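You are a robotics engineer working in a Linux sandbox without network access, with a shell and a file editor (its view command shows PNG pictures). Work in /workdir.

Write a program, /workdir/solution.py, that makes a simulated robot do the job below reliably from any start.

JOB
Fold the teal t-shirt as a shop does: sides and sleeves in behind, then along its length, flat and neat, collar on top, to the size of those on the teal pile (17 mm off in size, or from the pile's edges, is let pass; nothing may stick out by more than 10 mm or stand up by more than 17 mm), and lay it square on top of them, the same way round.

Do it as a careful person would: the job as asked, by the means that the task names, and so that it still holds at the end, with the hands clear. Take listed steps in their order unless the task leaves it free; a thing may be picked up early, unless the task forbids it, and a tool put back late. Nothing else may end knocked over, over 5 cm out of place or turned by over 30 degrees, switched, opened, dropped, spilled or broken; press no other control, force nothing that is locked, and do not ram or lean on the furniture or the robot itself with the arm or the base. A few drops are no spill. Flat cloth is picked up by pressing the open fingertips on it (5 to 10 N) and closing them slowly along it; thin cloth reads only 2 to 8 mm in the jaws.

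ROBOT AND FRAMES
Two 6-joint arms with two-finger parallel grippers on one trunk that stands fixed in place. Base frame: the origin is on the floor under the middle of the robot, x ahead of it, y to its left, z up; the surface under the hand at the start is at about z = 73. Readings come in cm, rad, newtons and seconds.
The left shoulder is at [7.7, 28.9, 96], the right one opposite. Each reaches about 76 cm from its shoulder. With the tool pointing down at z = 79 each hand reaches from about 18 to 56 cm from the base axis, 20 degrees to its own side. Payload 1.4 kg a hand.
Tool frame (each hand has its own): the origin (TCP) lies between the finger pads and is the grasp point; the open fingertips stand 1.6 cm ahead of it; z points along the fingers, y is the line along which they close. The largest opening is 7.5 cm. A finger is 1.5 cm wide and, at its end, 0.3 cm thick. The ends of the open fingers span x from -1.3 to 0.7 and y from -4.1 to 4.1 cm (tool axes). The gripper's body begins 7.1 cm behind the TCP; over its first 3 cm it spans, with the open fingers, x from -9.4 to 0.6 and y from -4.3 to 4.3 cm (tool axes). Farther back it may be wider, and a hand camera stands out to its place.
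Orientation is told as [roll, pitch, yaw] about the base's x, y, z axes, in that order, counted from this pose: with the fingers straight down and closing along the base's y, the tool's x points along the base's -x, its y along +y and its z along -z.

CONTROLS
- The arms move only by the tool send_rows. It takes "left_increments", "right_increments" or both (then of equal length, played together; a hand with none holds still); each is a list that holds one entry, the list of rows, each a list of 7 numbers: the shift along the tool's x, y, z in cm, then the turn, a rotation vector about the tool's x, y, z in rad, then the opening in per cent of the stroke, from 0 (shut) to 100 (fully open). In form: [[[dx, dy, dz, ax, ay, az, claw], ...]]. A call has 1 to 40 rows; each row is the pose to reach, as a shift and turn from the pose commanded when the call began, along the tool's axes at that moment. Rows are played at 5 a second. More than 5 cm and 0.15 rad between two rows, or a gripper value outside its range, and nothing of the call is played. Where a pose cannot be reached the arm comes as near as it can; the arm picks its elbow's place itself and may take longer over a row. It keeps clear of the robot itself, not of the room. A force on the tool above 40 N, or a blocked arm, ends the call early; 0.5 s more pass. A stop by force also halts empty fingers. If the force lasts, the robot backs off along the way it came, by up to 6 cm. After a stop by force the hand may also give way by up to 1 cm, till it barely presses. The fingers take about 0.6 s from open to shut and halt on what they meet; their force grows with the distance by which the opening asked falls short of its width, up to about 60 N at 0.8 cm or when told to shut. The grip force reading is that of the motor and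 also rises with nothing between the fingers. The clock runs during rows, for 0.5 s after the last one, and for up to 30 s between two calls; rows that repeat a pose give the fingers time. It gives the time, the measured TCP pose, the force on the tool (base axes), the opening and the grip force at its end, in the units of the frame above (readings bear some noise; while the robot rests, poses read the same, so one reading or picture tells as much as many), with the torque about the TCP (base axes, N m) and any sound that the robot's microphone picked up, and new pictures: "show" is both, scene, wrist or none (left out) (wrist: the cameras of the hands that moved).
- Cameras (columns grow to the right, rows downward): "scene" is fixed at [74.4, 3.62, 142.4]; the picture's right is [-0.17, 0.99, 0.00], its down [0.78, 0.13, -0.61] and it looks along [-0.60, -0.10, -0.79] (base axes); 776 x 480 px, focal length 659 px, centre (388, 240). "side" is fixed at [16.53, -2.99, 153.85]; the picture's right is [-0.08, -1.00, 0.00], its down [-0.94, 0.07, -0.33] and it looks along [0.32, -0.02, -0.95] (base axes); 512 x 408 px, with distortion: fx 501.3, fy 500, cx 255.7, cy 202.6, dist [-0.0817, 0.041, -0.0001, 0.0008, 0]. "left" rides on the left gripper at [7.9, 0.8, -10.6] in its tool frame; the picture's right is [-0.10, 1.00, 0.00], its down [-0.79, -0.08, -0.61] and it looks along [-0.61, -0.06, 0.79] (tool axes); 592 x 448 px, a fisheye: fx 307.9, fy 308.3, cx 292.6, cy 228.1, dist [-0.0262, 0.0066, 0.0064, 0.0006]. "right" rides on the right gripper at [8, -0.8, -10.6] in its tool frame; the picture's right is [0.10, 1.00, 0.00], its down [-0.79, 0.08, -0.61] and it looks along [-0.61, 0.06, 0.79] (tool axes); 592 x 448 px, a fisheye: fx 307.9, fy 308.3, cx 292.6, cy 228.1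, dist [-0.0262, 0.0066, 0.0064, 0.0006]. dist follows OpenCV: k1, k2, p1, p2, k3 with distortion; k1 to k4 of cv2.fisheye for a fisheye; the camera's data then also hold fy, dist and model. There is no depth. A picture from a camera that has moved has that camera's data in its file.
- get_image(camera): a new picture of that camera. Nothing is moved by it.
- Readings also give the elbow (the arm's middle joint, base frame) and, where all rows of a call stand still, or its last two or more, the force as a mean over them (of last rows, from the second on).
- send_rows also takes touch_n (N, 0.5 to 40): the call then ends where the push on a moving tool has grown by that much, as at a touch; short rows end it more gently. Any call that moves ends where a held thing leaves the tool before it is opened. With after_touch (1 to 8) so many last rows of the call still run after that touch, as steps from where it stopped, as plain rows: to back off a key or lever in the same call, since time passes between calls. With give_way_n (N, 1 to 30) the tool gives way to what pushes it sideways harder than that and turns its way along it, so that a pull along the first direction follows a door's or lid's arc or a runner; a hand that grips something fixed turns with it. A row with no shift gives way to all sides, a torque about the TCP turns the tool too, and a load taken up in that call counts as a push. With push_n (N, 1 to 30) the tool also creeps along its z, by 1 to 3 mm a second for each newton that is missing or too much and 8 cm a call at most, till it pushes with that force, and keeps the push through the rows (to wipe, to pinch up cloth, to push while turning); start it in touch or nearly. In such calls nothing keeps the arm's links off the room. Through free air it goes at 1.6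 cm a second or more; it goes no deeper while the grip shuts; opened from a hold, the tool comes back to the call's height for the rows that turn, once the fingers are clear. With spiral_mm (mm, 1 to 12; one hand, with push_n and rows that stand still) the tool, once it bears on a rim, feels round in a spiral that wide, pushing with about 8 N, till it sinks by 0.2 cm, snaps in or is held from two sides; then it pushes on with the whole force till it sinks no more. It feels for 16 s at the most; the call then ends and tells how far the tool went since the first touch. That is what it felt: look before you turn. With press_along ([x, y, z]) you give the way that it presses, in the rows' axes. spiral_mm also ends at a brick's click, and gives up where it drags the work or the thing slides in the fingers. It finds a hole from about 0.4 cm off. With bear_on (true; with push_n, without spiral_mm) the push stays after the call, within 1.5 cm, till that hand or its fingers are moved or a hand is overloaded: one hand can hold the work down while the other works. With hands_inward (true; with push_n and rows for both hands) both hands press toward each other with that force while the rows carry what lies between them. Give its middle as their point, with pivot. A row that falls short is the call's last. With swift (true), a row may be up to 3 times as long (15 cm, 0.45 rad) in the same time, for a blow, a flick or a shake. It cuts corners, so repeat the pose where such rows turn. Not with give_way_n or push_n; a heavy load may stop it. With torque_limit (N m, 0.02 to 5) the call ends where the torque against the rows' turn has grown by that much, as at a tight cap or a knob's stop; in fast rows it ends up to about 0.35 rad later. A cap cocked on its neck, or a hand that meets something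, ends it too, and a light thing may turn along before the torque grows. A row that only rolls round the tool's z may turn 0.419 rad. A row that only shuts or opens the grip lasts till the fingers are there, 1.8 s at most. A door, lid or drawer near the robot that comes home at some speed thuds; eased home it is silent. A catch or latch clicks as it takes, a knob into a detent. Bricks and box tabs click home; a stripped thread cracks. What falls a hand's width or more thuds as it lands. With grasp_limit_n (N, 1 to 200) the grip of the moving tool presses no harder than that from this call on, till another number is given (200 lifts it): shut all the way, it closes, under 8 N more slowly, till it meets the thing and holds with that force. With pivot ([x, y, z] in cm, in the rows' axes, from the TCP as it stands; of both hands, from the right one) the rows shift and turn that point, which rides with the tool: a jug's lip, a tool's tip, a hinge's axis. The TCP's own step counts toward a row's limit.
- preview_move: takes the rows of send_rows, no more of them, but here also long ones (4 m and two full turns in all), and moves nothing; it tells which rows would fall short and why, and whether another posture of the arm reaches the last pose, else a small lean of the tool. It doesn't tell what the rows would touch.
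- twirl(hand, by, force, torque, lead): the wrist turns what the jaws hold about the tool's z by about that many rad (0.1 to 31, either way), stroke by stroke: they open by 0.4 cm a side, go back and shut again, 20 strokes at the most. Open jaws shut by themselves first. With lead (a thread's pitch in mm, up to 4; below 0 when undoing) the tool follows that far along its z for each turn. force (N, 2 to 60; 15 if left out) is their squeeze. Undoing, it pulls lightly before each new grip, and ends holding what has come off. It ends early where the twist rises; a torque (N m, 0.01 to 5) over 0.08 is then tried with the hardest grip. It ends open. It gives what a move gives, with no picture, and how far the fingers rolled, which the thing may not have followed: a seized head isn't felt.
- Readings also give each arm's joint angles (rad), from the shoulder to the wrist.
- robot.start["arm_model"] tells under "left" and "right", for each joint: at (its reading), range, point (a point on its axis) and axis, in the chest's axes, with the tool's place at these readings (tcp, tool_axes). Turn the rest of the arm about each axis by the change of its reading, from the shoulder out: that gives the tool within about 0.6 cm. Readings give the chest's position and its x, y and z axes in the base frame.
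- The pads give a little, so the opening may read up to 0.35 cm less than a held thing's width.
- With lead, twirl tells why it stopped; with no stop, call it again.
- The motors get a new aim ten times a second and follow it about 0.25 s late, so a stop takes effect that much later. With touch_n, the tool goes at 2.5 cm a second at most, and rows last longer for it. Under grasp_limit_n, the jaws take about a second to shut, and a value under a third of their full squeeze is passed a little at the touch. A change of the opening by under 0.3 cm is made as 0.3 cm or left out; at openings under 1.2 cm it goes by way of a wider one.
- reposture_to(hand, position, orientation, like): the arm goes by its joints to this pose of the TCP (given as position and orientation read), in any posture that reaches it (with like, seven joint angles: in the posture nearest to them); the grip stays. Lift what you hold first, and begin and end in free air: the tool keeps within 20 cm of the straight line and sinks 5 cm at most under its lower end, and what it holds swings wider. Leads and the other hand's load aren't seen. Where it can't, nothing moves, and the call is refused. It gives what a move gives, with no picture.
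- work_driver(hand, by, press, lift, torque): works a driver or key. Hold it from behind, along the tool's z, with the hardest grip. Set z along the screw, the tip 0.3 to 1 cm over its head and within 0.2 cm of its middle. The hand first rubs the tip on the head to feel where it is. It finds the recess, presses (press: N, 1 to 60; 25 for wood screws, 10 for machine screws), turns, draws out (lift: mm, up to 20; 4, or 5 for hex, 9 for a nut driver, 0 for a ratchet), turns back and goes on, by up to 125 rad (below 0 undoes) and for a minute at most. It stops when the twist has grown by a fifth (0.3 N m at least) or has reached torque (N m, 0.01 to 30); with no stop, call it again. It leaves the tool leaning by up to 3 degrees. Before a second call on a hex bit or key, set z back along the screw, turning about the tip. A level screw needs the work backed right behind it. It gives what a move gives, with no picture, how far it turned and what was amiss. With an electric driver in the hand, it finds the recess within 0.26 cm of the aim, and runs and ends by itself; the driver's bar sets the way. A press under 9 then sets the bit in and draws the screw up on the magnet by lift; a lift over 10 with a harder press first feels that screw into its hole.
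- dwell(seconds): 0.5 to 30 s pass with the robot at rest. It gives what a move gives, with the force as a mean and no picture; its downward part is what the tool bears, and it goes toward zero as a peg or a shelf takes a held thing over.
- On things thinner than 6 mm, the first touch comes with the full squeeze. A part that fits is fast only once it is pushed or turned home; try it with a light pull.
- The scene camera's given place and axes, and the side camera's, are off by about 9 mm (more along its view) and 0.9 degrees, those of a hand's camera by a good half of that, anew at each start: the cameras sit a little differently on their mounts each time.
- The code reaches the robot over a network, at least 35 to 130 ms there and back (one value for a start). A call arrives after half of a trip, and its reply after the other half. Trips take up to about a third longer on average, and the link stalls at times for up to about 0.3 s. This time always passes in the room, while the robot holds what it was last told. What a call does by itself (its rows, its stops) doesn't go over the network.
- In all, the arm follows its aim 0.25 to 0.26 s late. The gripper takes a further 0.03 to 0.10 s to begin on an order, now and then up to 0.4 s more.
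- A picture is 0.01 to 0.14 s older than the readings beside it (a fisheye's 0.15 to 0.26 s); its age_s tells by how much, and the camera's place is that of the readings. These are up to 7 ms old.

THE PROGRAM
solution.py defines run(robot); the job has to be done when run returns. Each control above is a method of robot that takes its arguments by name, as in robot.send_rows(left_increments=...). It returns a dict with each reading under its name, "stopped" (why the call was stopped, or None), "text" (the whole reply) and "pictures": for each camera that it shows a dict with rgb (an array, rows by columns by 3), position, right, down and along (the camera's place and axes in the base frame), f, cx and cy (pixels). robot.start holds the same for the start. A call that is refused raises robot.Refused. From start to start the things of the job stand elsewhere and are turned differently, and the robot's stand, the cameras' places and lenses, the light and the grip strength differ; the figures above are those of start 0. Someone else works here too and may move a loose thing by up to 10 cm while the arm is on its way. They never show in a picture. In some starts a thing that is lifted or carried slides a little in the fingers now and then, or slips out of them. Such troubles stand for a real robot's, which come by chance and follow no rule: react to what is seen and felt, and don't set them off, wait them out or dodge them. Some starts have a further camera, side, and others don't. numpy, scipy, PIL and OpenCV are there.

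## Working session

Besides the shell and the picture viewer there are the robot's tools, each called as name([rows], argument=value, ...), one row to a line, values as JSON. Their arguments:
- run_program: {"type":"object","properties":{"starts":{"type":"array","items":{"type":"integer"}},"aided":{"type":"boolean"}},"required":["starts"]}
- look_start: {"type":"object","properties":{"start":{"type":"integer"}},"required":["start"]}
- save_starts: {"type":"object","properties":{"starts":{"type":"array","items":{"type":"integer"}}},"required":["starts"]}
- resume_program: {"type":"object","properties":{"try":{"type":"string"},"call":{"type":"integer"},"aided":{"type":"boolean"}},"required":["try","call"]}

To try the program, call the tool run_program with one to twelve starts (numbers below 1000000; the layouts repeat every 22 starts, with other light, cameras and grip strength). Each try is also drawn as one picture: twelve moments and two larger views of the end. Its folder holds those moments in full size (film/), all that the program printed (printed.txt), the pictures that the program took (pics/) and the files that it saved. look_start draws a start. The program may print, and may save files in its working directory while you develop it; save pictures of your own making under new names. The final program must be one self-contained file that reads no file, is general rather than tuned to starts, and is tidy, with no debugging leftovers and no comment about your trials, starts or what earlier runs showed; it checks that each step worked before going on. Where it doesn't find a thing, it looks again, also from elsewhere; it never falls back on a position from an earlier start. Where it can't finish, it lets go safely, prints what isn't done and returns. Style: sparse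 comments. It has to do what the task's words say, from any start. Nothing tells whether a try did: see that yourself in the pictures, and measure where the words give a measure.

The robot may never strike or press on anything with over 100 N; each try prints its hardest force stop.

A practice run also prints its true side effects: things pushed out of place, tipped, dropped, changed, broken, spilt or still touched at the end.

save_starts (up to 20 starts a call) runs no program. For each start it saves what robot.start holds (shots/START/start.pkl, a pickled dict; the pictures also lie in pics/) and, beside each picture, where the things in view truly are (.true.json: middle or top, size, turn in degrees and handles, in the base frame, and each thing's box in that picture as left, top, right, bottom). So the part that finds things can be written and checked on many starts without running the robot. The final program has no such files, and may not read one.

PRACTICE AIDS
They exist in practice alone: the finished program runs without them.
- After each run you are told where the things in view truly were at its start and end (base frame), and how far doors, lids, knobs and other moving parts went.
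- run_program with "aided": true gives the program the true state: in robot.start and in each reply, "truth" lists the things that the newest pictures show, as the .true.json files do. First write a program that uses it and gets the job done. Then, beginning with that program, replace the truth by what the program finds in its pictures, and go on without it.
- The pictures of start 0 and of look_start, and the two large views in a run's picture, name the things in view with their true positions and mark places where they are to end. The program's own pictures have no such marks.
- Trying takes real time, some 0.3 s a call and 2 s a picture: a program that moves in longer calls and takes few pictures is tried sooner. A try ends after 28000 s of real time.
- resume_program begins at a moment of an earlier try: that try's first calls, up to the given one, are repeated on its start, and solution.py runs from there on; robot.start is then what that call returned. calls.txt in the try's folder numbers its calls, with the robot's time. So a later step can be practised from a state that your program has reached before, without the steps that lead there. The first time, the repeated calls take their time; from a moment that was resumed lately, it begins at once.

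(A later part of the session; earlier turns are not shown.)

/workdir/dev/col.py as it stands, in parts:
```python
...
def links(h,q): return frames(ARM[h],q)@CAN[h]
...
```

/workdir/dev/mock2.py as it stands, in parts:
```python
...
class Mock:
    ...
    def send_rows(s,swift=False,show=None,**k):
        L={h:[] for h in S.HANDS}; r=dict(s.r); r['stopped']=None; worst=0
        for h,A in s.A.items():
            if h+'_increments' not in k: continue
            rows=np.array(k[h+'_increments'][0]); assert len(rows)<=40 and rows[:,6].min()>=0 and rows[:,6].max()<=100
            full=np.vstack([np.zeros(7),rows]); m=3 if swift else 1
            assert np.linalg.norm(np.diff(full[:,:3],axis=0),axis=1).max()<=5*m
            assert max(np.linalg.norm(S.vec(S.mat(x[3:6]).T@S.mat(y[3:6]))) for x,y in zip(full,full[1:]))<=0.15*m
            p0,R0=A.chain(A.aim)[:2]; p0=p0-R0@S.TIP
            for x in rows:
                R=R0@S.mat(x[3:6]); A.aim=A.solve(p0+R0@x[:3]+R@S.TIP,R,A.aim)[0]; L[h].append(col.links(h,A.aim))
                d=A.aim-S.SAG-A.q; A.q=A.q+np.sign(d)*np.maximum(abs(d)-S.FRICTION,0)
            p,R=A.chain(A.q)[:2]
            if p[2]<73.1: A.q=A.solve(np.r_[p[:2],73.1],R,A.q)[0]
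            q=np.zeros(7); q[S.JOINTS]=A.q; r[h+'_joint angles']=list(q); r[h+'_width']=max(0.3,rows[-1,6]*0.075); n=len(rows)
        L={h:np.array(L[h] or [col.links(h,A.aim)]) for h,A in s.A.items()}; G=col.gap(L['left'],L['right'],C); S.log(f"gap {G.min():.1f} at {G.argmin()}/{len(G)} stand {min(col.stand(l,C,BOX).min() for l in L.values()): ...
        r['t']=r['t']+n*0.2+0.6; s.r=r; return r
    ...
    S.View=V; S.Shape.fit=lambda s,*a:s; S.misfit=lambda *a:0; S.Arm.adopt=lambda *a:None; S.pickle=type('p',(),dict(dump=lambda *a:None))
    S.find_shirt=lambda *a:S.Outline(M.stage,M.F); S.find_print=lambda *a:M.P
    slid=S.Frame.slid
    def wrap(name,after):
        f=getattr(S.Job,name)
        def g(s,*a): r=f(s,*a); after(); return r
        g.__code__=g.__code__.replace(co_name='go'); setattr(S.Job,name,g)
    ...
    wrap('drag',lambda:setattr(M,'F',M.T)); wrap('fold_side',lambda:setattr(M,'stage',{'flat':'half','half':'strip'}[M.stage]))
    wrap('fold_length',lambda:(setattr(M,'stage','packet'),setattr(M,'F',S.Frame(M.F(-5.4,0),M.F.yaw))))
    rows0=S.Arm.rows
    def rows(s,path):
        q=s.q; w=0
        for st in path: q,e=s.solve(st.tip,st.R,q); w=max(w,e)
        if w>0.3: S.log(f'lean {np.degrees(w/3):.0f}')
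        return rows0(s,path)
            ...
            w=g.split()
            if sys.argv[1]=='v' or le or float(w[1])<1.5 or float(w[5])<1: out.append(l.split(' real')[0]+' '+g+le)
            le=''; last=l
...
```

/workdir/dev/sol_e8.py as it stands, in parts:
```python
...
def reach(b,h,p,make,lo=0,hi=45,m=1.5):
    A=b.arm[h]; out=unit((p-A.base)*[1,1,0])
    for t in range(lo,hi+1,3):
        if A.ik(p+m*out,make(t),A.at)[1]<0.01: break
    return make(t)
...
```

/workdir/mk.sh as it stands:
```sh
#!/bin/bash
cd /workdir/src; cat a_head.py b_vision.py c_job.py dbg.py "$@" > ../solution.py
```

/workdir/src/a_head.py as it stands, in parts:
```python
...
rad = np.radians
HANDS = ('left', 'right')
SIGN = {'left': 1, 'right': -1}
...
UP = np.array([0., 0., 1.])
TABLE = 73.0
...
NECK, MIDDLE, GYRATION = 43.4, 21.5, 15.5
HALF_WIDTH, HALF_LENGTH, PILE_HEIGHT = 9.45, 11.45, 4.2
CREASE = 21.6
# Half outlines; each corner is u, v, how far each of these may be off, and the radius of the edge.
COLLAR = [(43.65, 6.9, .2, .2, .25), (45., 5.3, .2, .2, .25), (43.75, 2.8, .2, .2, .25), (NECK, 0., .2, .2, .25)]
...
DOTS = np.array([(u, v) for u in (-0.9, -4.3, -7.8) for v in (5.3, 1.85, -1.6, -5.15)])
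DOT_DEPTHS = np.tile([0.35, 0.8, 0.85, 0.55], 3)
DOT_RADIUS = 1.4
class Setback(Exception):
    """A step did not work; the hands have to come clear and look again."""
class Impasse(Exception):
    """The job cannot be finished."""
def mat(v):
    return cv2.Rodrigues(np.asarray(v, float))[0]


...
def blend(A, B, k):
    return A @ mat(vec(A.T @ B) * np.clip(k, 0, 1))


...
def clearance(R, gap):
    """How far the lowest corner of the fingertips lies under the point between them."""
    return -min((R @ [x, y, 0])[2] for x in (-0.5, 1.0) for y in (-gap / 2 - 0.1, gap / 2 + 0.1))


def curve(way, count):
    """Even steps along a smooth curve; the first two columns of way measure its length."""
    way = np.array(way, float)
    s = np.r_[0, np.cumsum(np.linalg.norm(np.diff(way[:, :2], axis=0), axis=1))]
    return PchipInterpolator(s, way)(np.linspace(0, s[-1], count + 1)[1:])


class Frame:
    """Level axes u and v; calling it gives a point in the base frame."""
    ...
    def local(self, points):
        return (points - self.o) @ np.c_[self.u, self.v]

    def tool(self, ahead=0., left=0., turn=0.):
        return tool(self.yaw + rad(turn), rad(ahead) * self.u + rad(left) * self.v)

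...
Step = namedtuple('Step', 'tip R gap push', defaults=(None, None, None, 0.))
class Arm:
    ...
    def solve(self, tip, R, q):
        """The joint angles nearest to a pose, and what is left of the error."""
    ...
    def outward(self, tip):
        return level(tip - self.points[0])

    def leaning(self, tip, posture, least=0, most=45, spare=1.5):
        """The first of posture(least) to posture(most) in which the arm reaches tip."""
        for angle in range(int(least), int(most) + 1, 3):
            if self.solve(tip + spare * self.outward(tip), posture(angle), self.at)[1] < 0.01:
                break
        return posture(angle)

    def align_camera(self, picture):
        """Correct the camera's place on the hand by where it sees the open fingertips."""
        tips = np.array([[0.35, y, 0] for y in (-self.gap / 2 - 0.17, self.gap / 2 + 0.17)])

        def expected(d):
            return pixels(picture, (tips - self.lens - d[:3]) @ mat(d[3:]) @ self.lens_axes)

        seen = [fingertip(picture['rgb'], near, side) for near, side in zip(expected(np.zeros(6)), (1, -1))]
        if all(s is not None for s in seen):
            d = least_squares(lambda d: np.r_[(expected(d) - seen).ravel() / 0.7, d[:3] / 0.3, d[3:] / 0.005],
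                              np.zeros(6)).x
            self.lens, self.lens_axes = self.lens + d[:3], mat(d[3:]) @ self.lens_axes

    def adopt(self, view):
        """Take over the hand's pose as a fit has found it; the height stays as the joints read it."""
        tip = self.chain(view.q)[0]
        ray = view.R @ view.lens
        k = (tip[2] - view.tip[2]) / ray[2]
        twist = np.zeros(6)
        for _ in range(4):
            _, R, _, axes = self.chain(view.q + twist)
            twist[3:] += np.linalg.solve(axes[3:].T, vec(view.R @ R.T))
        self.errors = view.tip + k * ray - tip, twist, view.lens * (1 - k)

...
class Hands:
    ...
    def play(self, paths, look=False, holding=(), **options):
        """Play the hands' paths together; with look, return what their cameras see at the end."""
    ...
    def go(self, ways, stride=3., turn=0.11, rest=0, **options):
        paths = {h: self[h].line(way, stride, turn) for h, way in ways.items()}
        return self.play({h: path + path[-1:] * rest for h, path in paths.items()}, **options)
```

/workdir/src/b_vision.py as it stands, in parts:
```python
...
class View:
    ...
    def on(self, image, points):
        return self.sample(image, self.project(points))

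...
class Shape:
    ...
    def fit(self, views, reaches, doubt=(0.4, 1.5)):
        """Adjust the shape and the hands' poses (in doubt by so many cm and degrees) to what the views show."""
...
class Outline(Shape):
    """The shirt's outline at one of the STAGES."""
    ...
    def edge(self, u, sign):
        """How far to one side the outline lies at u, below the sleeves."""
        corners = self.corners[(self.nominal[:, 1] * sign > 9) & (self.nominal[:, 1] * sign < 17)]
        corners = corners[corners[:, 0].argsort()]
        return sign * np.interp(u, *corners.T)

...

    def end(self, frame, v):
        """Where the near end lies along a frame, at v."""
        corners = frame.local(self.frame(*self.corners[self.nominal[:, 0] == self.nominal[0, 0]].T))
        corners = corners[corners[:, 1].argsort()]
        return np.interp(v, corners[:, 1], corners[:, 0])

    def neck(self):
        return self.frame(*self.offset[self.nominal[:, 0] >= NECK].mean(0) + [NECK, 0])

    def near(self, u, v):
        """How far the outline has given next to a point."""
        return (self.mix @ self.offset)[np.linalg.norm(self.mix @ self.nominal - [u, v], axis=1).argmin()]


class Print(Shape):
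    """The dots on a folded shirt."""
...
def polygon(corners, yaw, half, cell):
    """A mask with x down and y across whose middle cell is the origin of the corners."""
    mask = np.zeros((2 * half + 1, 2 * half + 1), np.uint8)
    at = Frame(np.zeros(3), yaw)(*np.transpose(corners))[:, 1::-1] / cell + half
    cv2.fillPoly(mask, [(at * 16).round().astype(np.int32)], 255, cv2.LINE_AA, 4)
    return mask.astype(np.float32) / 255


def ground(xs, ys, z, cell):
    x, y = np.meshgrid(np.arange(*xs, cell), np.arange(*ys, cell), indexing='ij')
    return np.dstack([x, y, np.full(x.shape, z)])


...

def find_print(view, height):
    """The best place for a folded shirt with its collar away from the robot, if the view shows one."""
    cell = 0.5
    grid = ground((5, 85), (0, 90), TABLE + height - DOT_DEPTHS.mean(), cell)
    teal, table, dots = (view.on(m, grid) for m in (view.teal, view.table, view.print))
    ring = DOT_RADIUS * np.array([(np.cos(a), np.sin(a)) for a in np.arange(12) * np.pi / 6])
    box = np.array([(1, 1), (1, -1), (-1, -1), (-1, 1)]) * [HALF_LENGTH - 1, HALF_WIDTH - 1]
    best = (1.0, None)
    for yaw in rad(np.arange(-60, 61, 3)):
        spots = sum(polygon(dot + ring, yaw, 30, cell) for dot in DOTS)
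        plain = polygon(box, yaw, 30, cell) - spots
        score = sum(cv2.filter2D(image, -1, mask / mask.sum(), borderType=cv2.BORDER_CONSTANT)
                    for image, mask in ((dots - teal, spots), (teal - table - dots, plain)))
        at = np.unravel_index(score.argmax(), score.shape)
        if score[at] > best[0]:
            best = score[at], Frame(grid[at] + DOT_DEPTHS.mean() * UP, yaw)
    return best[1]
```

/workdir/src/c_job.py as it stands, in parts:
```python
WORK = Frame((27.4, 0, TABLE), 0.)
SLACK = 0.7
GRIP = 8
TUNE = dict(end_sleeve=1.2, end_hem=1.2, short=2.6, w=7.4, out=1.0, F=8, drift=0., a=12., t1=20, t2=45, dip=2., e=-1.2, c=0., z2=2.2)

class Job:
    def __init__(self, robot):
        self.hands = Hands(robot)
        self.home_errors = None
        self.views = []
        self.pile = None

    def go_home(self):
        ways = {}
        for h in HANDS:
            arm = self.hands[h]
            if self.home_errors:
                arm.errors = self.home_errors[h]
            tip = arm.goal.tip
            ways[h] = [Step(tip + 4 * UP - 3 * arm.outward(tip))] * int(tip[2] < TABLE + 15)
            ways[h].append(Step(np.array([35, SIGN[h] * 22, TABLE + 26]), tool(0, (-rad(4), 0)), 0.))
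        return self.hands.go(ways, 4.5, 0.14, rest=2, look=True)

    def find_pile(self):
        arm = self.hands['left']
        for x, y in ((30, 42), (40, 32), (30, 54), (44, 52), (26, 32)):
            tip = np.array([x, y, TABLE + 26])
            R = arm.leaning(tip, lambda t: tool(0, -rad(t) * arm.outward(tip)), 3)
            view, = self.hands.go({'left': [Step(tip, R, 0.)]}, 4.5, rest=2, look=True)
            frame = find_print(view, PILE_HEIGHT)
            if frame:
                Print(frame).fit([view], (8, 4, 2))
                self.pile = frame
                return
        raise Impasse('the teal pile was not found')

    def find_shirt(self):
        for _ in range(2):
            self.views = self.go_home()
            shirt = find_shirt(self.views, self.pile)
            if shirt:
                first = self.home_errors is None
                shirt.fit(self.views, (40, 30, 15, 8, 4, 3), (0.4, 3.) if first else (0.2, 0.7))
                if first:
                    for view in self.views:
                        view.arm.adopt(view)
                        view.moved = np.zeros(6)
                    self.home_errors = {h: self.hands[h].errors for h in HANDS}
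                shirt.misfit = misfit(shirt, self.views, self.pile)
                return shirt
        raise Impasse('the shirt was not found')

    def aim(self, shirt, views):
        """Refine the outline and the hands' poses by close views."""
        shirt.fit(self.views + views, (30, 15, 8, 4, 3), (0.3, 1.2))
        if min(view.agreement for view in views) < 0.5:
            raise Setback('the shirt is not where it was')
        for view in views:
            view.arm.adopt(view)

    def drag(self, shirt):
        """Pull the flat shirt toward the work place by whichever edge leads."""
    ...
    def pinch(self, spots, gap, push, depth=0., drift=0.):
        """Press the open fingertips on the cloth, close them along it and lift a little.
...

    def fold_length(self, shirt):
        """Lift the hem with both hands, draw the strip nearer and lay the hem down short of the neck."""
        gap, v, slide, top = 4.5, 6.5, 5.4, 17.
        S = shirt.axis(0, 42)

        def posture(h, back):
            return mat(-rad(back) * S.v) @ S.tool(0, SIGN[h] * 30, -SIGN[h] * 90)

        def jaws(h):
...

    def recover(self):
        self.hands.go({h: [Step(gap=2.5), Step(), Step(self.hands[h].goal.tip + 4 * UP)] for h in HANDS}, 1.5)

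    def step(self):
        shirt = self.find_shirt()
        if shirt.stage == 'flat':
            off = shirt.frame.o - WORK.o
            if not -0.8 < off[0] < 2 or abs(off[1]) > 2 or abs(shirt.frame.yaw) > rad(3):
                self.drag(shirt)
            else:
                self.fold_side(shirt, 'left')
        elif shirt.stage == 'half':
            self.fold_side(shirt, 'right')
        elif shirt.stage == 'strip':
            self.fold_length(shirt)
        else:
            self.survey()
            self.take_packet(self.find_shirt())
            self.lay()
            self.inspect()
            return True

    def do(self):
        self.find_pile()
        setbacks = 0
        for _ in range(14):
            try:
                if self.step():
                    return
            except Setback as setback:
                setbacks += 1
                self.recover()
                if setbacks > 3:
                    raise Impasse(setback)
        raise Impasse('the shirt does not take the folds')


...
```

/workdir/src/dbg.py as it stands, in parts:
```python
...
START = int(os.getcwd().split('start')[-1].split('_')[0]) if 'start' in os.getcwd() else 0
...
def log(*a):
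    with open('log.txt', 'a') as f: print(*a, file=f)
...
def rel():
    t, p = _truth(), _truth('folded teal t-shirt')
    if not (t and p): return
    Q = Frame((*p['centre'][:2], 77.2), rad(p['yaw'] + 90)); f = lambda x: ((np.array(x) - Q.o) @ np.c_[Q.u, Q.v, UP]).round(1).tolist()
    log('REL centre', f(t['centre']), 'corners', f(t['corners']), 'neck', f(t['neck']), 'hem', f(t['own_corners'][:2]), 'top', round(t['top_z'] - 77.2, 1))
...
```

View /workdir/dev/m.png

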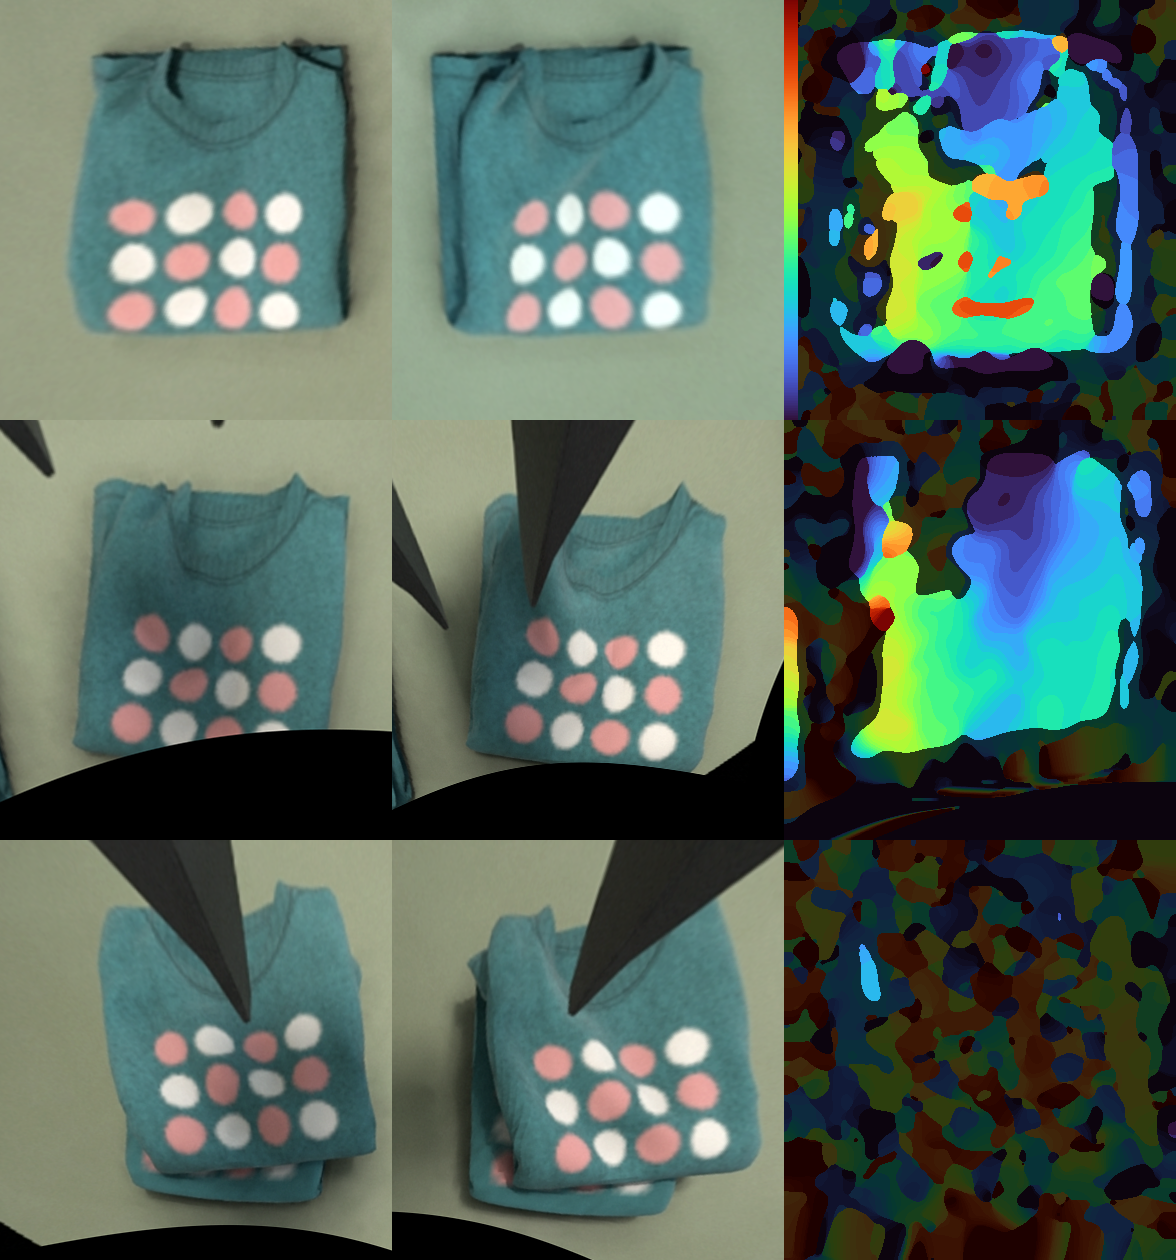

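```bash
cd /workdir; cp src/c_job.py dev/c_job_old.py; python3 - <<'E'
s=open('src/a_head.py').read()
s=s.replace("CREASE = 21.6\n","CREASE, CENTRE, PACKET_HEIGHT = 22.1, 33.55, 3.1\n")
s=s.replace("""        k = (tip[2] - view.tip[2]) / ray[2]
""","""        k = (tip[2] - view.tip[2]) * ray[2] / (ray[2] ** 2 + 25)
""").replace("self.errors = view.tip + k * ray - tip, twist,","self.errors = (view.tip + k * ray - tip) * [1, 1, 0], twist,")
s=s.replace("""    def tool(self, ahead=0.""","""    def at(self, u, v, z=0., turn=0.):
        return Frame(self(u, v, z), self.yaw + turn)

    def tool(self, ahead=0.""")
open('src/a_head.py','w').write(s)

s=open('src/b_vision.py').read()
a=s.index('def find_print')
s=s[:a]+'''def find_print(view, centre, radius, turn=180):
    """The middle of the top of a folded shirt near centre and turned by so many degrees at most, if one is seen."""
    cell, span = 0.5, np.array([-1, 1]) * (radius + 15)
    grid = ground(centre[0] + span, centre[1] + span, centre[2] - DOT_DEPTHS.mean(), cell)
    within = np.linalg.norm(grid - centre, axis=-1) < radius
    teal, table, dots = (view.on(m, grid) for m in (view.teal, view.table, view.print))
    ring = DOT_RADIUS * np.array([(np.cos(a), np.sin(a)) for a in np.arange(12) * np.pi / 6])
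    box = np.array([(1, 1), (1, -1), (-1, -1), (-1, 1)]) * [HALF_LENGTH - 1, HALF_WIDTH - 1]
    best = (1.0, None)
    for yaw in rad(np.arange(-turn, turn, 3)):
        spots = sum(polygon(dot + ring, yaw, 30, cell) for dot in DOTS)
        plain = polygon(box, yaw, 30, cell) - spots
        score = within * sum(cv2.filter2D(image, -1, mask / mask.sum(), borderType=cv2.BORDER_CONSTANT)
                             for image, mask in ((dots - teal, spots), (teal - table - dots, plain)))
        at = np.unravel_index(score.argmax(), score.shape)
        if score[at] > best[0]:
            best = score[at], Frame(grid[at] + DOT_DEPTHS.mean() * UP, yaw)
    return best[1]


'''
s=s.replace('''    def end(self, frame, v):''','''    def middle(self):
        """The frame at the middle of the folded shirt."""
        axis = self.axis(CREASE, 42)
        return axis.at((self.end(axis, 0) + axis.local(self.neck())[0] + CENTRE + HALF_LENGTH - NECK) / 2, 0)

    def end(self, frame, v):''')
open('src/b_vision.py','w').write(s)

s=open('src/c_job.py').read()
s=s.replace("TUNE = dict(end_sleeve=1.2, end_hem=1.2, short=2.6, w=7.4, out=1.0, F=8, drift=0., a=12., t1=20, t2=45, dip=2., e=-1.2, c=0., z2=2.2)",
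"TUNE = dict(end_sleeve=1.2, end_hem=1.2, first=45, last=130, land=2.4, sweep=4., over=2., spread=0.6, balance=9.1, high=8.5, gap=4.5)")
s=s.replace("return self.hands.go(ways, 4.5, 0.14, rest=2, look=True)","return self.hands.go(ways, 4.5, 0.14, rest=2, look=True, grasp_limit_n=200)")
s=s.replace("frame = find_print(view, PILE_HEIGHT)","frame = find_print(view, np.array([45, 45, TABLE + PILE_HEIGHT]), 40, 60)")
s=s.replace("""            shirt = find_shirt(self.views, self.pile)
            if shirt:
""","""            shirt = find_shirt(self.views, self.pile)
            if shirt and shirt.stage == 'packet':
                shirt = find_packet(self.views, shirt.frame(CENTRE, 0), 6)
            if shirt:
""")
a=s.index("    def fold_length"); b=s.index("    def recover")
s=s[:a]+'''    def slide(self, A, B, turn=0., push=5, depth=0.6):
        """The left hand presses its open fingers on the cloth at the frame A and takes it to B."""
        arm, gap = self.hands['left'], 7.4
        shift, spin = B.o - A.o, B.yaw - A.yaw
        shift, spin = shift * (1 + SLACK / max(np.linalg.norm(shift), 1)), spin * 1.1
        count = int(max(np.linalg.norm(shift) / 1.5, abs(spin) / 0.11)) + 2
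        frames = [Frame(A.o + k * shift, A.yaw + k * spin + rad(turn)) for k in np.arange(count + 1) / count]
        for lean in range(0, 40, 3):
            postures = [F.tool(-lean * F.u @ arm.outward(F.o)) for F in frames]
            if all(arm.reaches(F.o, R, 2) for F, R in zip(frames[::-4], postures[::-4])):
                break
        path = [Step(F(0, 0, depth + clearance(R, gap)), R, gap, push) for F, R in zip(frames, postures)]
        tip, R = path[0][:2]
        self.hands.go({'left': [Step(tip + 10 * UP, R, gap), Step(tip + 4 * UP)],
                       'right': [Step(np.array([32, -30, TABLE + 22]))]}, 4)
        self.hands.play({'left': [Step(tip + z * UP, R, gap) for z in (3, 2.2, 1.4, 0.7, 0)] + path + path[-1:]})
        self.hands.go({'left': [Step(arm.goal.tip + 6 * UP)]}, 2)

    def draw_near(self, shirt):
        """Pull the strip toward the robot till its shoulders are in easy reach."""
        S = shirt.axis(0, 42)
        way = S(42.5, 0)[0] - SHOULDER_REACH
        A = S.at(NEAREST + way - S.o[0], 0)
        aside = np.clip(S(42.5, 0)[1] - A.o[1], -way / 2, way / 2)
        self.slide(A, Frame(A.o + [-way, aside, 0], A.yaw - aside / 33), push=4, depth=0.3)

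    def fold_length(self, shirt):
        """Lift the shoulders, draw the strip away from the robot and lay the collar down beyond the hem."""
        gap, first, last, top = 4.6, TUNE['first'], TUNE['last'], 16.5
        S = shirt.axis(0, 42)

        def across(h, turn):
            return np.sin(rad(turn)) * S.u + SIGN[h] * np.cos(rad(turn)) * S.v

        def posture(h, turn, lean, tilt, back=0.):
            tipped = mat(-rad(back) * S.v) @ mat(rad(tilt) * np.cross(UP, across(h, turn)))
            return tipped @ S.tool(0, 0, -SIGN[h] * turn) @ mat([0, -rad(lean), 0])

        def jaws(h):
            corner = np.array([42.5, SIGN[h] * HALF_WIDTH])
            return shirt.frame(*corner + shirt.near(*corner)) - (gap / 2 - 0.8) * across(h, first)

        lean = {h: self.hands[h].least(jaws(h), lambda t: posture(h, first, t, 5), 27, 39) for h in HANDS}
        R = {h: posture(h, first, lean[h], 5) for h in HANDS}
        above = {h: jaws(h) - 2 * self.hands[h].outward(jaws(h)) + 6.5 * UP for h in HANDS}
        self.aim(shirt, self.hands.go({h: [Step(above[h] - 4 * S.u + 4 * UP, R[h], gap), Step(above[h])]
                                       for h in HANDS}, 4, rest=2, look=True))
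        self.hands.go({h: [Step(jaws(h) + 3.5 * UP)] for h in HANDS})
        self.pinch({h: (jaws(h), -across(h, first), R[h]) for h in HANDS}, gap, 7, 0.2)

        S = shirt.axis(0, 42)
        grips = {h: S.local(self.hands[h].goal.tip) for h in HANDS}
        hem = 32.5 - S.o[0]
        end, crease, far, paths = hem - TUNE['over'], hem + 19.5, hem + 35.8, {}
        for h, (u, v) in grips.items():
            wide = v + SIGN[h] * TUNE['spread']
            keys = [(u, 1.8, v, first, lean[h], 5, 0), (u + 0.5 * (far - u), 6, v, first + 15, 32, 0, 24),
                    (far, 11, wide, 80, 35, 0, 44), (far - 2.5, top - 1, wide, 90, 32, 0, 44),
                    (crease, top, wide, 90, 30, 0, 12), ((crease + end) / 2 - 1, 11.7, wide, (90 + last) / 2, 30, 0, 3),
                    (end, TUNE['land'], wide, last, 34, 0, 8)]
            paths[h] = [Step(S(u, v, z), posture(h, *angles), 0.) for u, z, v, *angles in curve(keys, 28)]
        views = self.hands.play({h: path[:16] + path[15:16] for h, path in paths.items()}, look=True, holding=HANDS)

        shirt.frame = Frame(shirt.frame.o + (hem - shirt.end(S, 0)) * S.u, shirt.frame.yaw)
        shirt.used = (shirt.mix @ shirt.nominal)[:, 0] < 15
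        shirt.fit(views, (40, 25, 12, 6, 3), (0.3, 1.2))
        off = np.zeros(3)
        if min(view.agreement for view in views) > 0.5:
            lower = shirt.axis(0, 15)
            off = np.clip(lower(shirt.end(lower, 0), 0) - S(hem, 0), -3.5, 3.5)
        self.hands.play({h: [step._replace(tip=step.tip + min(1, i / 6) * off) for i, step in enumerate(path[16:], 1)]
                         for h, path in paths.items()}, holding=HANDS, look=TUNE.get('look'))
        ends = {h: self.hands[h].goal.tip - TUNE['sweep'] * across(h, last) for h in HANDS}
        self.hands.go({h: [Step(gap=1.8), Step(), Step(ends[h] + 0.3 * UP),
                           Step(ends[h] + SIGN[h] * S.v + 1.5 * S.u + 4 * UP)] for h in HANDS}, 1.2)

    def hover(self, P, spots):
        """What the left hand sees from spots over the pile's frame."""
        arm, views = self.hands['left'], []
        for u, v, z in spots:
            tip = P(u - 0.4 * max(0, P(0, v)[0] - 42), v, z)
            R = arm.leaning(tip, lambda t: P.tool(-t), -12, 66)
            views += self.hands.go({'left': [Step(tip, R, 0.)]}, 4, 0.14, rest=2, look=True, grasp_limit_n=200)
        return views

    def survey(self):
        """Measure the pile, and the left hand's errors over it."""
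        arm = self.hands['left']
        views = self.hover(self.pile, (OVERVIEW, (-4, -8, 13), (-6, 4, 5)))
        frame = find_print(views[0], self.pile.o, 13, 60)
        dots = frame and Print(frame).fit(views, (12, 8, 4, 2), (0.3, 2.))
        if not dots or min(view.agreement for view in views) < 0.5:
            raise Setback('the pile is not where it was')
        arm.adopt(views[0])
        self.overview_errors = arm.errors
        arm.adopt(views[-1])
        self.pile, self.pile_errors = dots.frame, arm.errors
        self.hands.go({'left': [Step(arm.goal.tip + 10 * UP)]}, 4)

    def bring_beside(self, packet):
        """Turn the folded shirt the pile's way round and slide it to the pile's right."""
        arm, P = self.hands['left'], self.pile
        B = P.at(0, -26.5, -PILE_HEIGHT)
        for _ in range(3):
            A = packet.middle()
            A = Frame(A.o, B.yaw + (A.yaw - B.yaw + 1.5 * np.pi) % (2 * np.pi) - 1.5 * np.pi)
            self.slide(A, B, np.degrees(B.yaw - A.yaw) * 0.28)
            arm.errors = self.pile_errors
            views = self.hover(P, ((-4, -26, 17), (-5, -19, 4)))
            packet = find_packet(views, B.o, 8)
            if not packet:
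                raise Setback('the folded shirt is not beside the pile')
            packet.fit(views, (30, 15, 8, 4, 3), (0.3, 1.))
            packet.dots = Print(packet.frame.at(CENTRE, 0, PACKET_HEIGHT), 0.2).fit(views, (12, 8, 4, 2), (0.01, 0.01))
            arm.adopt(views[-1])
            A = packet.middle()
            if np.linalg.norm(A.o - B.o) < 2.5 and abs(A.yaw - B.yaw) < rad(7):
                break
        return packet

    def tow(self, packet):
        """Pinch the folded shirt's left side where it balances and draw it up onto the pile."""
        arm, P, gap, high = self.hands['left'], self.pile, TUNE['gap'], TUNE['high'] - PILE_HEIGHT
        S = packet.middle()
        u = packet.end(S, 0) + TUNE['balance']
        half = (packet.edge(CENTRE + u, 1) + packet.edge(CENTRE + u, -1)) / 2
        jaws = S(u, half + 0.8 - gap / 2)
        R0 = arm.leaning(jaws, lambda t: S.tool(-t, 9))
        self.hands.go({'left': [Step(jaws + 8 * UP, R0, gap), Step(jaws + 5 * UP)]}, 4)
        self.pinch({'left': (jaws, -S.v, R0)}, gap, 8, 0.2, 1.)
        arm.errors = self.pile_errors
        u0, v0 = P.local(arm.goal.tip)
        v1 = half + 2.7 - gap
        way = curve([(v0, -2.9, 0, u0), (v0 + 1.5, high - 3, 0.4, u0), (-15, high, 0.8, (u0 + 2 * u) / 3),
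                     (-5, high, 1, u), (1, 2.5 + 0.15 * (high - 2.5), 1, u), (v1, 1.8, 1, u)], 24)
        end = P(u, v1 + 4, 3)
        R1 = next((R for R in (P.tool(ahead, left) for left in range(40, -31, -4) for ahead in (-10, -20, 0, 10, 20))
                   if (end + R @ arm.lens)[0] > 21 and arm.reaches(end, R, 2)), R0)
        self.hands.play({'left': [Step(P(u, v, z), blend(R0, R1, k), 0.) for v, z, k, u in way]}, holding=['left'])
        tip = arm.goal.tip + 4 * P.v
        self.hands.go({'left': [Step(gap=2.5), Step(), Step(tip + 2.2 * UP), Step(tip - 3 * P.v + 9 * UP)]}, 1.5)

    def placed(self, packet):
        """The frame at the middle of the shirt on the pile, told by its print."""
        self.hands['left'].errors = self.overview_errors
        view, = self.hover(self.pile, [OVERVIEW])
        frame = find_print(view, self.pile(0, 0, PACKET_HEIGHT), 8, 90)
        if not frame:
            raise Impasse('the shirt does not lie flat on the pile')
        now = Print(frame, 0.2).fit([view], (12, 8, 4, 2), (0.01, 0.01)).frame
        before, middle = packet.dots.frame, packet.middle()
        return now.at(*before.local(middle.o), -PACKET_HEIGHT, middle.yaw - before.yaw)

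'''+s[b:]
a=s.index("        elif shirt.stage == 'strip':"); b=s.index("    def do(self)")
s=s[:a]+'''        elif shirt.stage == 'strip' and shirt.frame(42.5, 0)[0] > SHOULDER_REACH + 1.8:
            self.draw_near(shirt)
        elif shirt.stage == 'strip':
            self.fold_length(shirt)
        else:
            self.survey()
            self.packet = self.bring_beside(shirt)
            self.tow(self.packet)
            self.final = self.placed(self.packet)
            return True

'''+s[b:]
s=s.replace("if not -0.8 < off[0] < 2 or abs(off[1]) > 2 or abs(shirt.frame.yaw) > rad(3):\n                self.drag(shirt)","if self.drags < 5 and (not -1.1 < off[0] < 2 or abs(off[1]) > 2 or abs(shirt.frame.yaw) > rad(3)):\n                self.drags += 1\n                self.drag(shirt)")
s=s.replace("        self.pile = None\n","        self.pile = None\n        self.drags = 0\n")
s=s.replace("SLACK = 0.7","SLACK = 0.7\nNEAREST, SHOULDER_REACH = 28.6, 61.\nOVERVIEW = (-3, 0, 20)")
open('src/c_job.py','w').write(s)

s=open('src/b_vision.py').read()
s=s.rstrip()+'''


def find_packet(views, centre, radius):
    """The folded shirt near centre, whichever way round its print shows it to lie."""
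    for view in views:
        frame = find_print(view, centre + PACKET_HEIGHT * UP, radius)
        if frame:
            return Outline('packet', frame.at(-CENTRE, 0, -PACKET_HEIGHT))


'''
open('src/b_vision.py','w').write(s)
s=open('src/a_head.py').read()
a=s.index("    def leaning("); b=s.index("    def align_camera")
s=s[:a]+'''    def reaches(self, tip, R, spare):
        return self.solve(tip + spare * self.outward(tip), R, self.at)[1] < 0.01

    def least(self, tip, posture, least=0, most=45, spare=1.5):
        """The first angle from least to most for whose posture the arm reaches tip."""
        return next((t for t in range(least, most, 3) if self.reaches(tip, posture(t), spare)), most)

    def leaning(self, tip, posture, *limits, **spare):
        return posture(self.least(tip, posture, *limits, **spare))

'''+s[b:]
open('src/a_head.py','w').write(s)
E
cat > src/x6.py <<'E'


def snap(J, hands=('left', 'right')):
    return J.hands.go({h: [Step(), Step()] for h in hands}, look=True)
def report(J, tag):
    F = J.placed(J.packet); log('PLACED', tag, J.pile.local(F.o), np.degrees(F.yaw - J.pile.yaw).round(1)); rel(); return F
def pat(J, F):
    arm = J.hands['left']; arm.errors = J.pile_errors
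    R = arm.leaning(F(5, 8), lambda t: F.tool(-t), 0); path = []
    J.hands.go({'left': [Step(F(4, 7.3, 7), R, 0.)]}, 4)
    for g, us in ((1, (4, -0.5, -5, -9.3)), (-1, (-9.3, -5, -0.5, 4))):
        for u in us:
            path += [Step(F(u, g * 7.3, z), R, 0., push) for z, push in ((5, 0), (3, 0), (1.2, 0), (1., 4), (1., 4), (3, 0), (5, 0))]
        path += [Step(F(u, v, 5.5), R, 0.) for v in (4, 0, -4) if g > 0]
    J.hands.play({'left': path})
def pull(J, F, u, shift):
    arm, gap = J.hands['left'], 4.; arm.errors = J.pile_errors
    jaws = F(u, HALF_WIDTH + 0.3 - gap / 2); R = arm.leaning(jaws, lambda t: F.tool(-t, 9))
    J.hands.go({'left': [Step(jaws + 8 * UP, R, gap), Step(jaws + 5 * UP)]}, 4)
    J.pinch({'left': (jaws, -F.v, R)}, gap, 7, 0.2, 1.)
    J.hands.go({'left': [Step(arm.goal.tip + 0.5 * shift + 0.7 * UP), Step(arm.goal.tip + shift + 0.4 * UP)]}, 1, holding=['left'])
    tip = arm.goal.tip + 3 * F.v
    J.hands.go({'left': [Step(gap=2.5), Step(), Step(tip + 2.2 * UP), Step(tip - 3 * F.v + 9 * UP)]}, 1.5)
def experiment(robot):
    k = START // 22
    TUNE.update([dict(last=130, land=2.4, sweep=4.), dict(last=130, land=3., sweep=4.5, spread=1.1), dict(first=52, last=105, land=2.4, sweep=4.)][k % 3])
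    TUNE.update(balance=[9.1, 8.6, 9.6][k // 3 % 3], high=[8.5, 7.5][k % 2], look=True); log(TUNE)
    J = Job(robot); J.do(); F = J.final; log('PLACED tow', J.pile.local(F.o), np.degrees(F.yaw - J.pile.yaw).round(1)); rel()
    J.hover(J.pile, [(-4, -8, 13)])
    test = k % 4
    if test == 0: J.hands['left'].errors = J.pile_errors; J.slide(F, F.at(0, 0, 0, -rad(20) * np.sign(F.yaw - J.pile.yaw))); F = report(J, 'spin20')
    if test == 1: J.hands['left'].errors = J.pile_errors; J.slide(F, F.at(0, 2.5)); F = report(J, 'slide 0,2.5')
    if test == 2: pull(J, F, -7, 2.5 * F.v); F = report(J, 'pull -7 2.5')
    if test == 3: pull(J, F, 3, 2.5 * F.v); F = report(J, 'pull 3 2.5')
    pat(J, F); report(J, 'pat')
E
python3 - <<'E'
s=open('/workdir/dev/mock2.py').read()
a=s.index("    S.find_shirt=lambda"); b=s.index("    slid=S.Frame.slid")
s=s[:a]+"""    S.find_shirt=lambda *a:S.Outline(M.stage,M.F); S.find_print=lambda v,c,*a:S.Frame(np.r_[M.P.o[:2],c[2]],M.P.yaw); S.find_packet=lambda *a:S.Outline('packet',M.F)
"""+s[b:]
s=s.replace("""    wrap('fold_length',lambda:(setattr(M,'stage','packet'),setattr(M,'F',S.Frame(M.F(-5.4,0),M.F.yaw))))
""","""    wrap('fold_length',lambda:(setattr(M,'stage','packet'),setattr(M,'F',S.Frame((73.6,M.F.o[1],73),M.F.yaw+np.pi))))
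    wrap('draw_near',lambda:setattr(M,'F',S.Frame((19.3,M.F.o[1],73),M.F.yaw)))
    wrap('slide',lambda:M.stage=='packet' and setattr(M,'F',M.P.at(-S.CENTRE,-26.5,-4.2)))
""").replace("def g(s,*a): r=f(s,*a)","def g(s,*a,**k): r=f(s,*a,**k)")
s=s.replace("if w>0.3: S.log","if w>0.3: S.log")
s=s.replace("""S.log(f"gap {G.min():.1f}""","""S.log(f"gap {G.min():.1f}""").replace("+(' swift' if swift else ''))","+(' swift' if swift else '')+f' elbow {np.degrees(el):.0f}')")
s=s.replace("worst=0\n","worst=0; el=9\n").replace("L[h].append(col.links(h,A.aim))","L[h].append(col.links(h,A.aim)); el=min(el,A.aim[2])")
s=s.replace("or float(w[5])<1:","or float(w[5])<1 or float(w[-1])<33:")
open('/workdir/dev/mock2.py','w').write(s)
E
./mk.sh x6.py; python3 dev/mock2.py v 0 | tail -48
```

```text
#13 fold_side t=36.6 gap 3.4 at 13/16 stand 4.2 elbow 35
#14 pinch t=38.6 gap 4.1 at 0/7 stand 3.0 elbow 37
#15 pinch t=41.0 gap 5.5 at 3/9 stand 3.0 elbow 40
#16 pinch t=42.4 gap 4.2 at 1/4 stand 3.8 elbow 44
#17 fold_side t=46.2 gap 4.5 at 12/16 stand 3.5 elbow 53
#18 fold_side t=48.2 gap 2.8 at 6/7 stand 3.5 elbow 42
#19 go_home t=51.4 gap 3.0 at 0/13 stand 4.3 elbow 60
#20 slide t=53.8 gap 17.5 at 6/9 stand 11.2 elbow 66
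#21 slide t=57.4 gap 17.7 at 13/15 stand 1.5 elbow 75
#22 slide t=58.6 gap 14.7 at 2/3 stand 3.6 elbow 95
#23 go_home t=61.2 gap 12.8 at 1/10 stand 7.9 elbow 83
#24 fold_length t=64.4 gap 5.5 at 7/13 stand 22.4 elbow 52
#25 fold_length t=65.4 gap 4.3 at 1/2 stand 32.6 elbow 41
#26 pinch t=67.2 gap 3.8 at 0/6 stand 31.0 swift elbow 43
#27 pinch t=69.6 gap 5.4 at 0/9 stand 31.0 elbow 46
#28 pinch t=71.0 gap 0.0 at 3/4 stand 31.8 elbow 48
#29 fold_length t=75.0 gap 0.2 at 0/17 stand 27.2 swift elbow 65
#30 fold_length t=78.0 gap 2.1 at 9/12 stand 5.4 elbow 80
#31 fold_length t=80.6 gap 2.6 at 0/10 stand 3.0 elbow 124
#32 go_home t=85.4 gap 12.4 at 0/21 stand 5.3 swift elbow 83
#33 hover t=87.4 gap 31.3 at 0/7 stand 21.9 elbow 71
#34 hover t=89.0 gap 36.2 at 2/5 stand 20.2 elbow 77
#35 hover t=90.8 gap 40.2 at 0/6 stand 19.1 elbow 84
#36 survey t=92.0 gap 46.7 at 0/3 stand 20.9 swift elbow 69
#37 slide t=96.8 gap 12.3 at 18/21 stand 12.6 elbow 75
#38 slide t=104.8 gap 15.1 at 0/37 stand 9.9 elbow 81
#39 slide t=106.0 gap 29.8 at 2/3 stand 12.1 elbow 108
#40 hover t=108.6 gap 25.3 at 7/10 stand 14.5 swift elbow 77
#41 hover t=110.4 gap 28.2 at 0/6 stand 13.9 elbow 87
#42 tow t=111.8 gap 35.6 at 0/4 stand 11.5 elbow 102
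#43 pinch t=114.4 gap 38.4 at 0/10 stand 10.2 elbow 109
#44 pinch t=116.8 gap 37.0 at 8/9 stand 9.3 elbow 112
#45 pinch t=117.8 gap 36.2 at 1/2 stand 9.9 elbow 110
#46 tow t=123.2 gap 37.0 at 0/24 stand 9.7 elbow 70
#47 tow t=126.2 gap 51.7 at 11/12 stand 15.9 elbow 49
#48 hover t=128.2 gap 50.8 at 4/7 stand 17.4 elbow 64
PLACED tow [0. 0.] 0.0
#49 hover t=129.8 gap 43.4 at 2/5 stand 17.4 swift elbow 77
#50 slide t=131.6 gap 45.6 at 0/6 stand 17.4 elbow 75
#51 slide t=134.0 gap 50.7 at 5/9 stand 17.4 elbow 86
#52 slide t=135.2 gap 50.9 at 2/3 stand 17.4 swift elbow 81
#53 hover t=137.0 gap 50.9 at 1/6 stand 17.4 elbow 71
PLACED spin20 [0. 0.] 0.0
#54 pat t=138.6 gap 51.0 at 0/5 stand 17.4 swift elbow 46
#55 pat t=147.2 gap 45.9 at 38/40 stand 7.9 swift elbow 50
#56 pat t=151.6 gap 44.0 at 18/19 stand 11.5 swift elbow 78
#57 hover t=153.6 gap 45.4 at 0/7 stand 17.4 elbow 71
PLACED pat [0. 0.] 0.0
```

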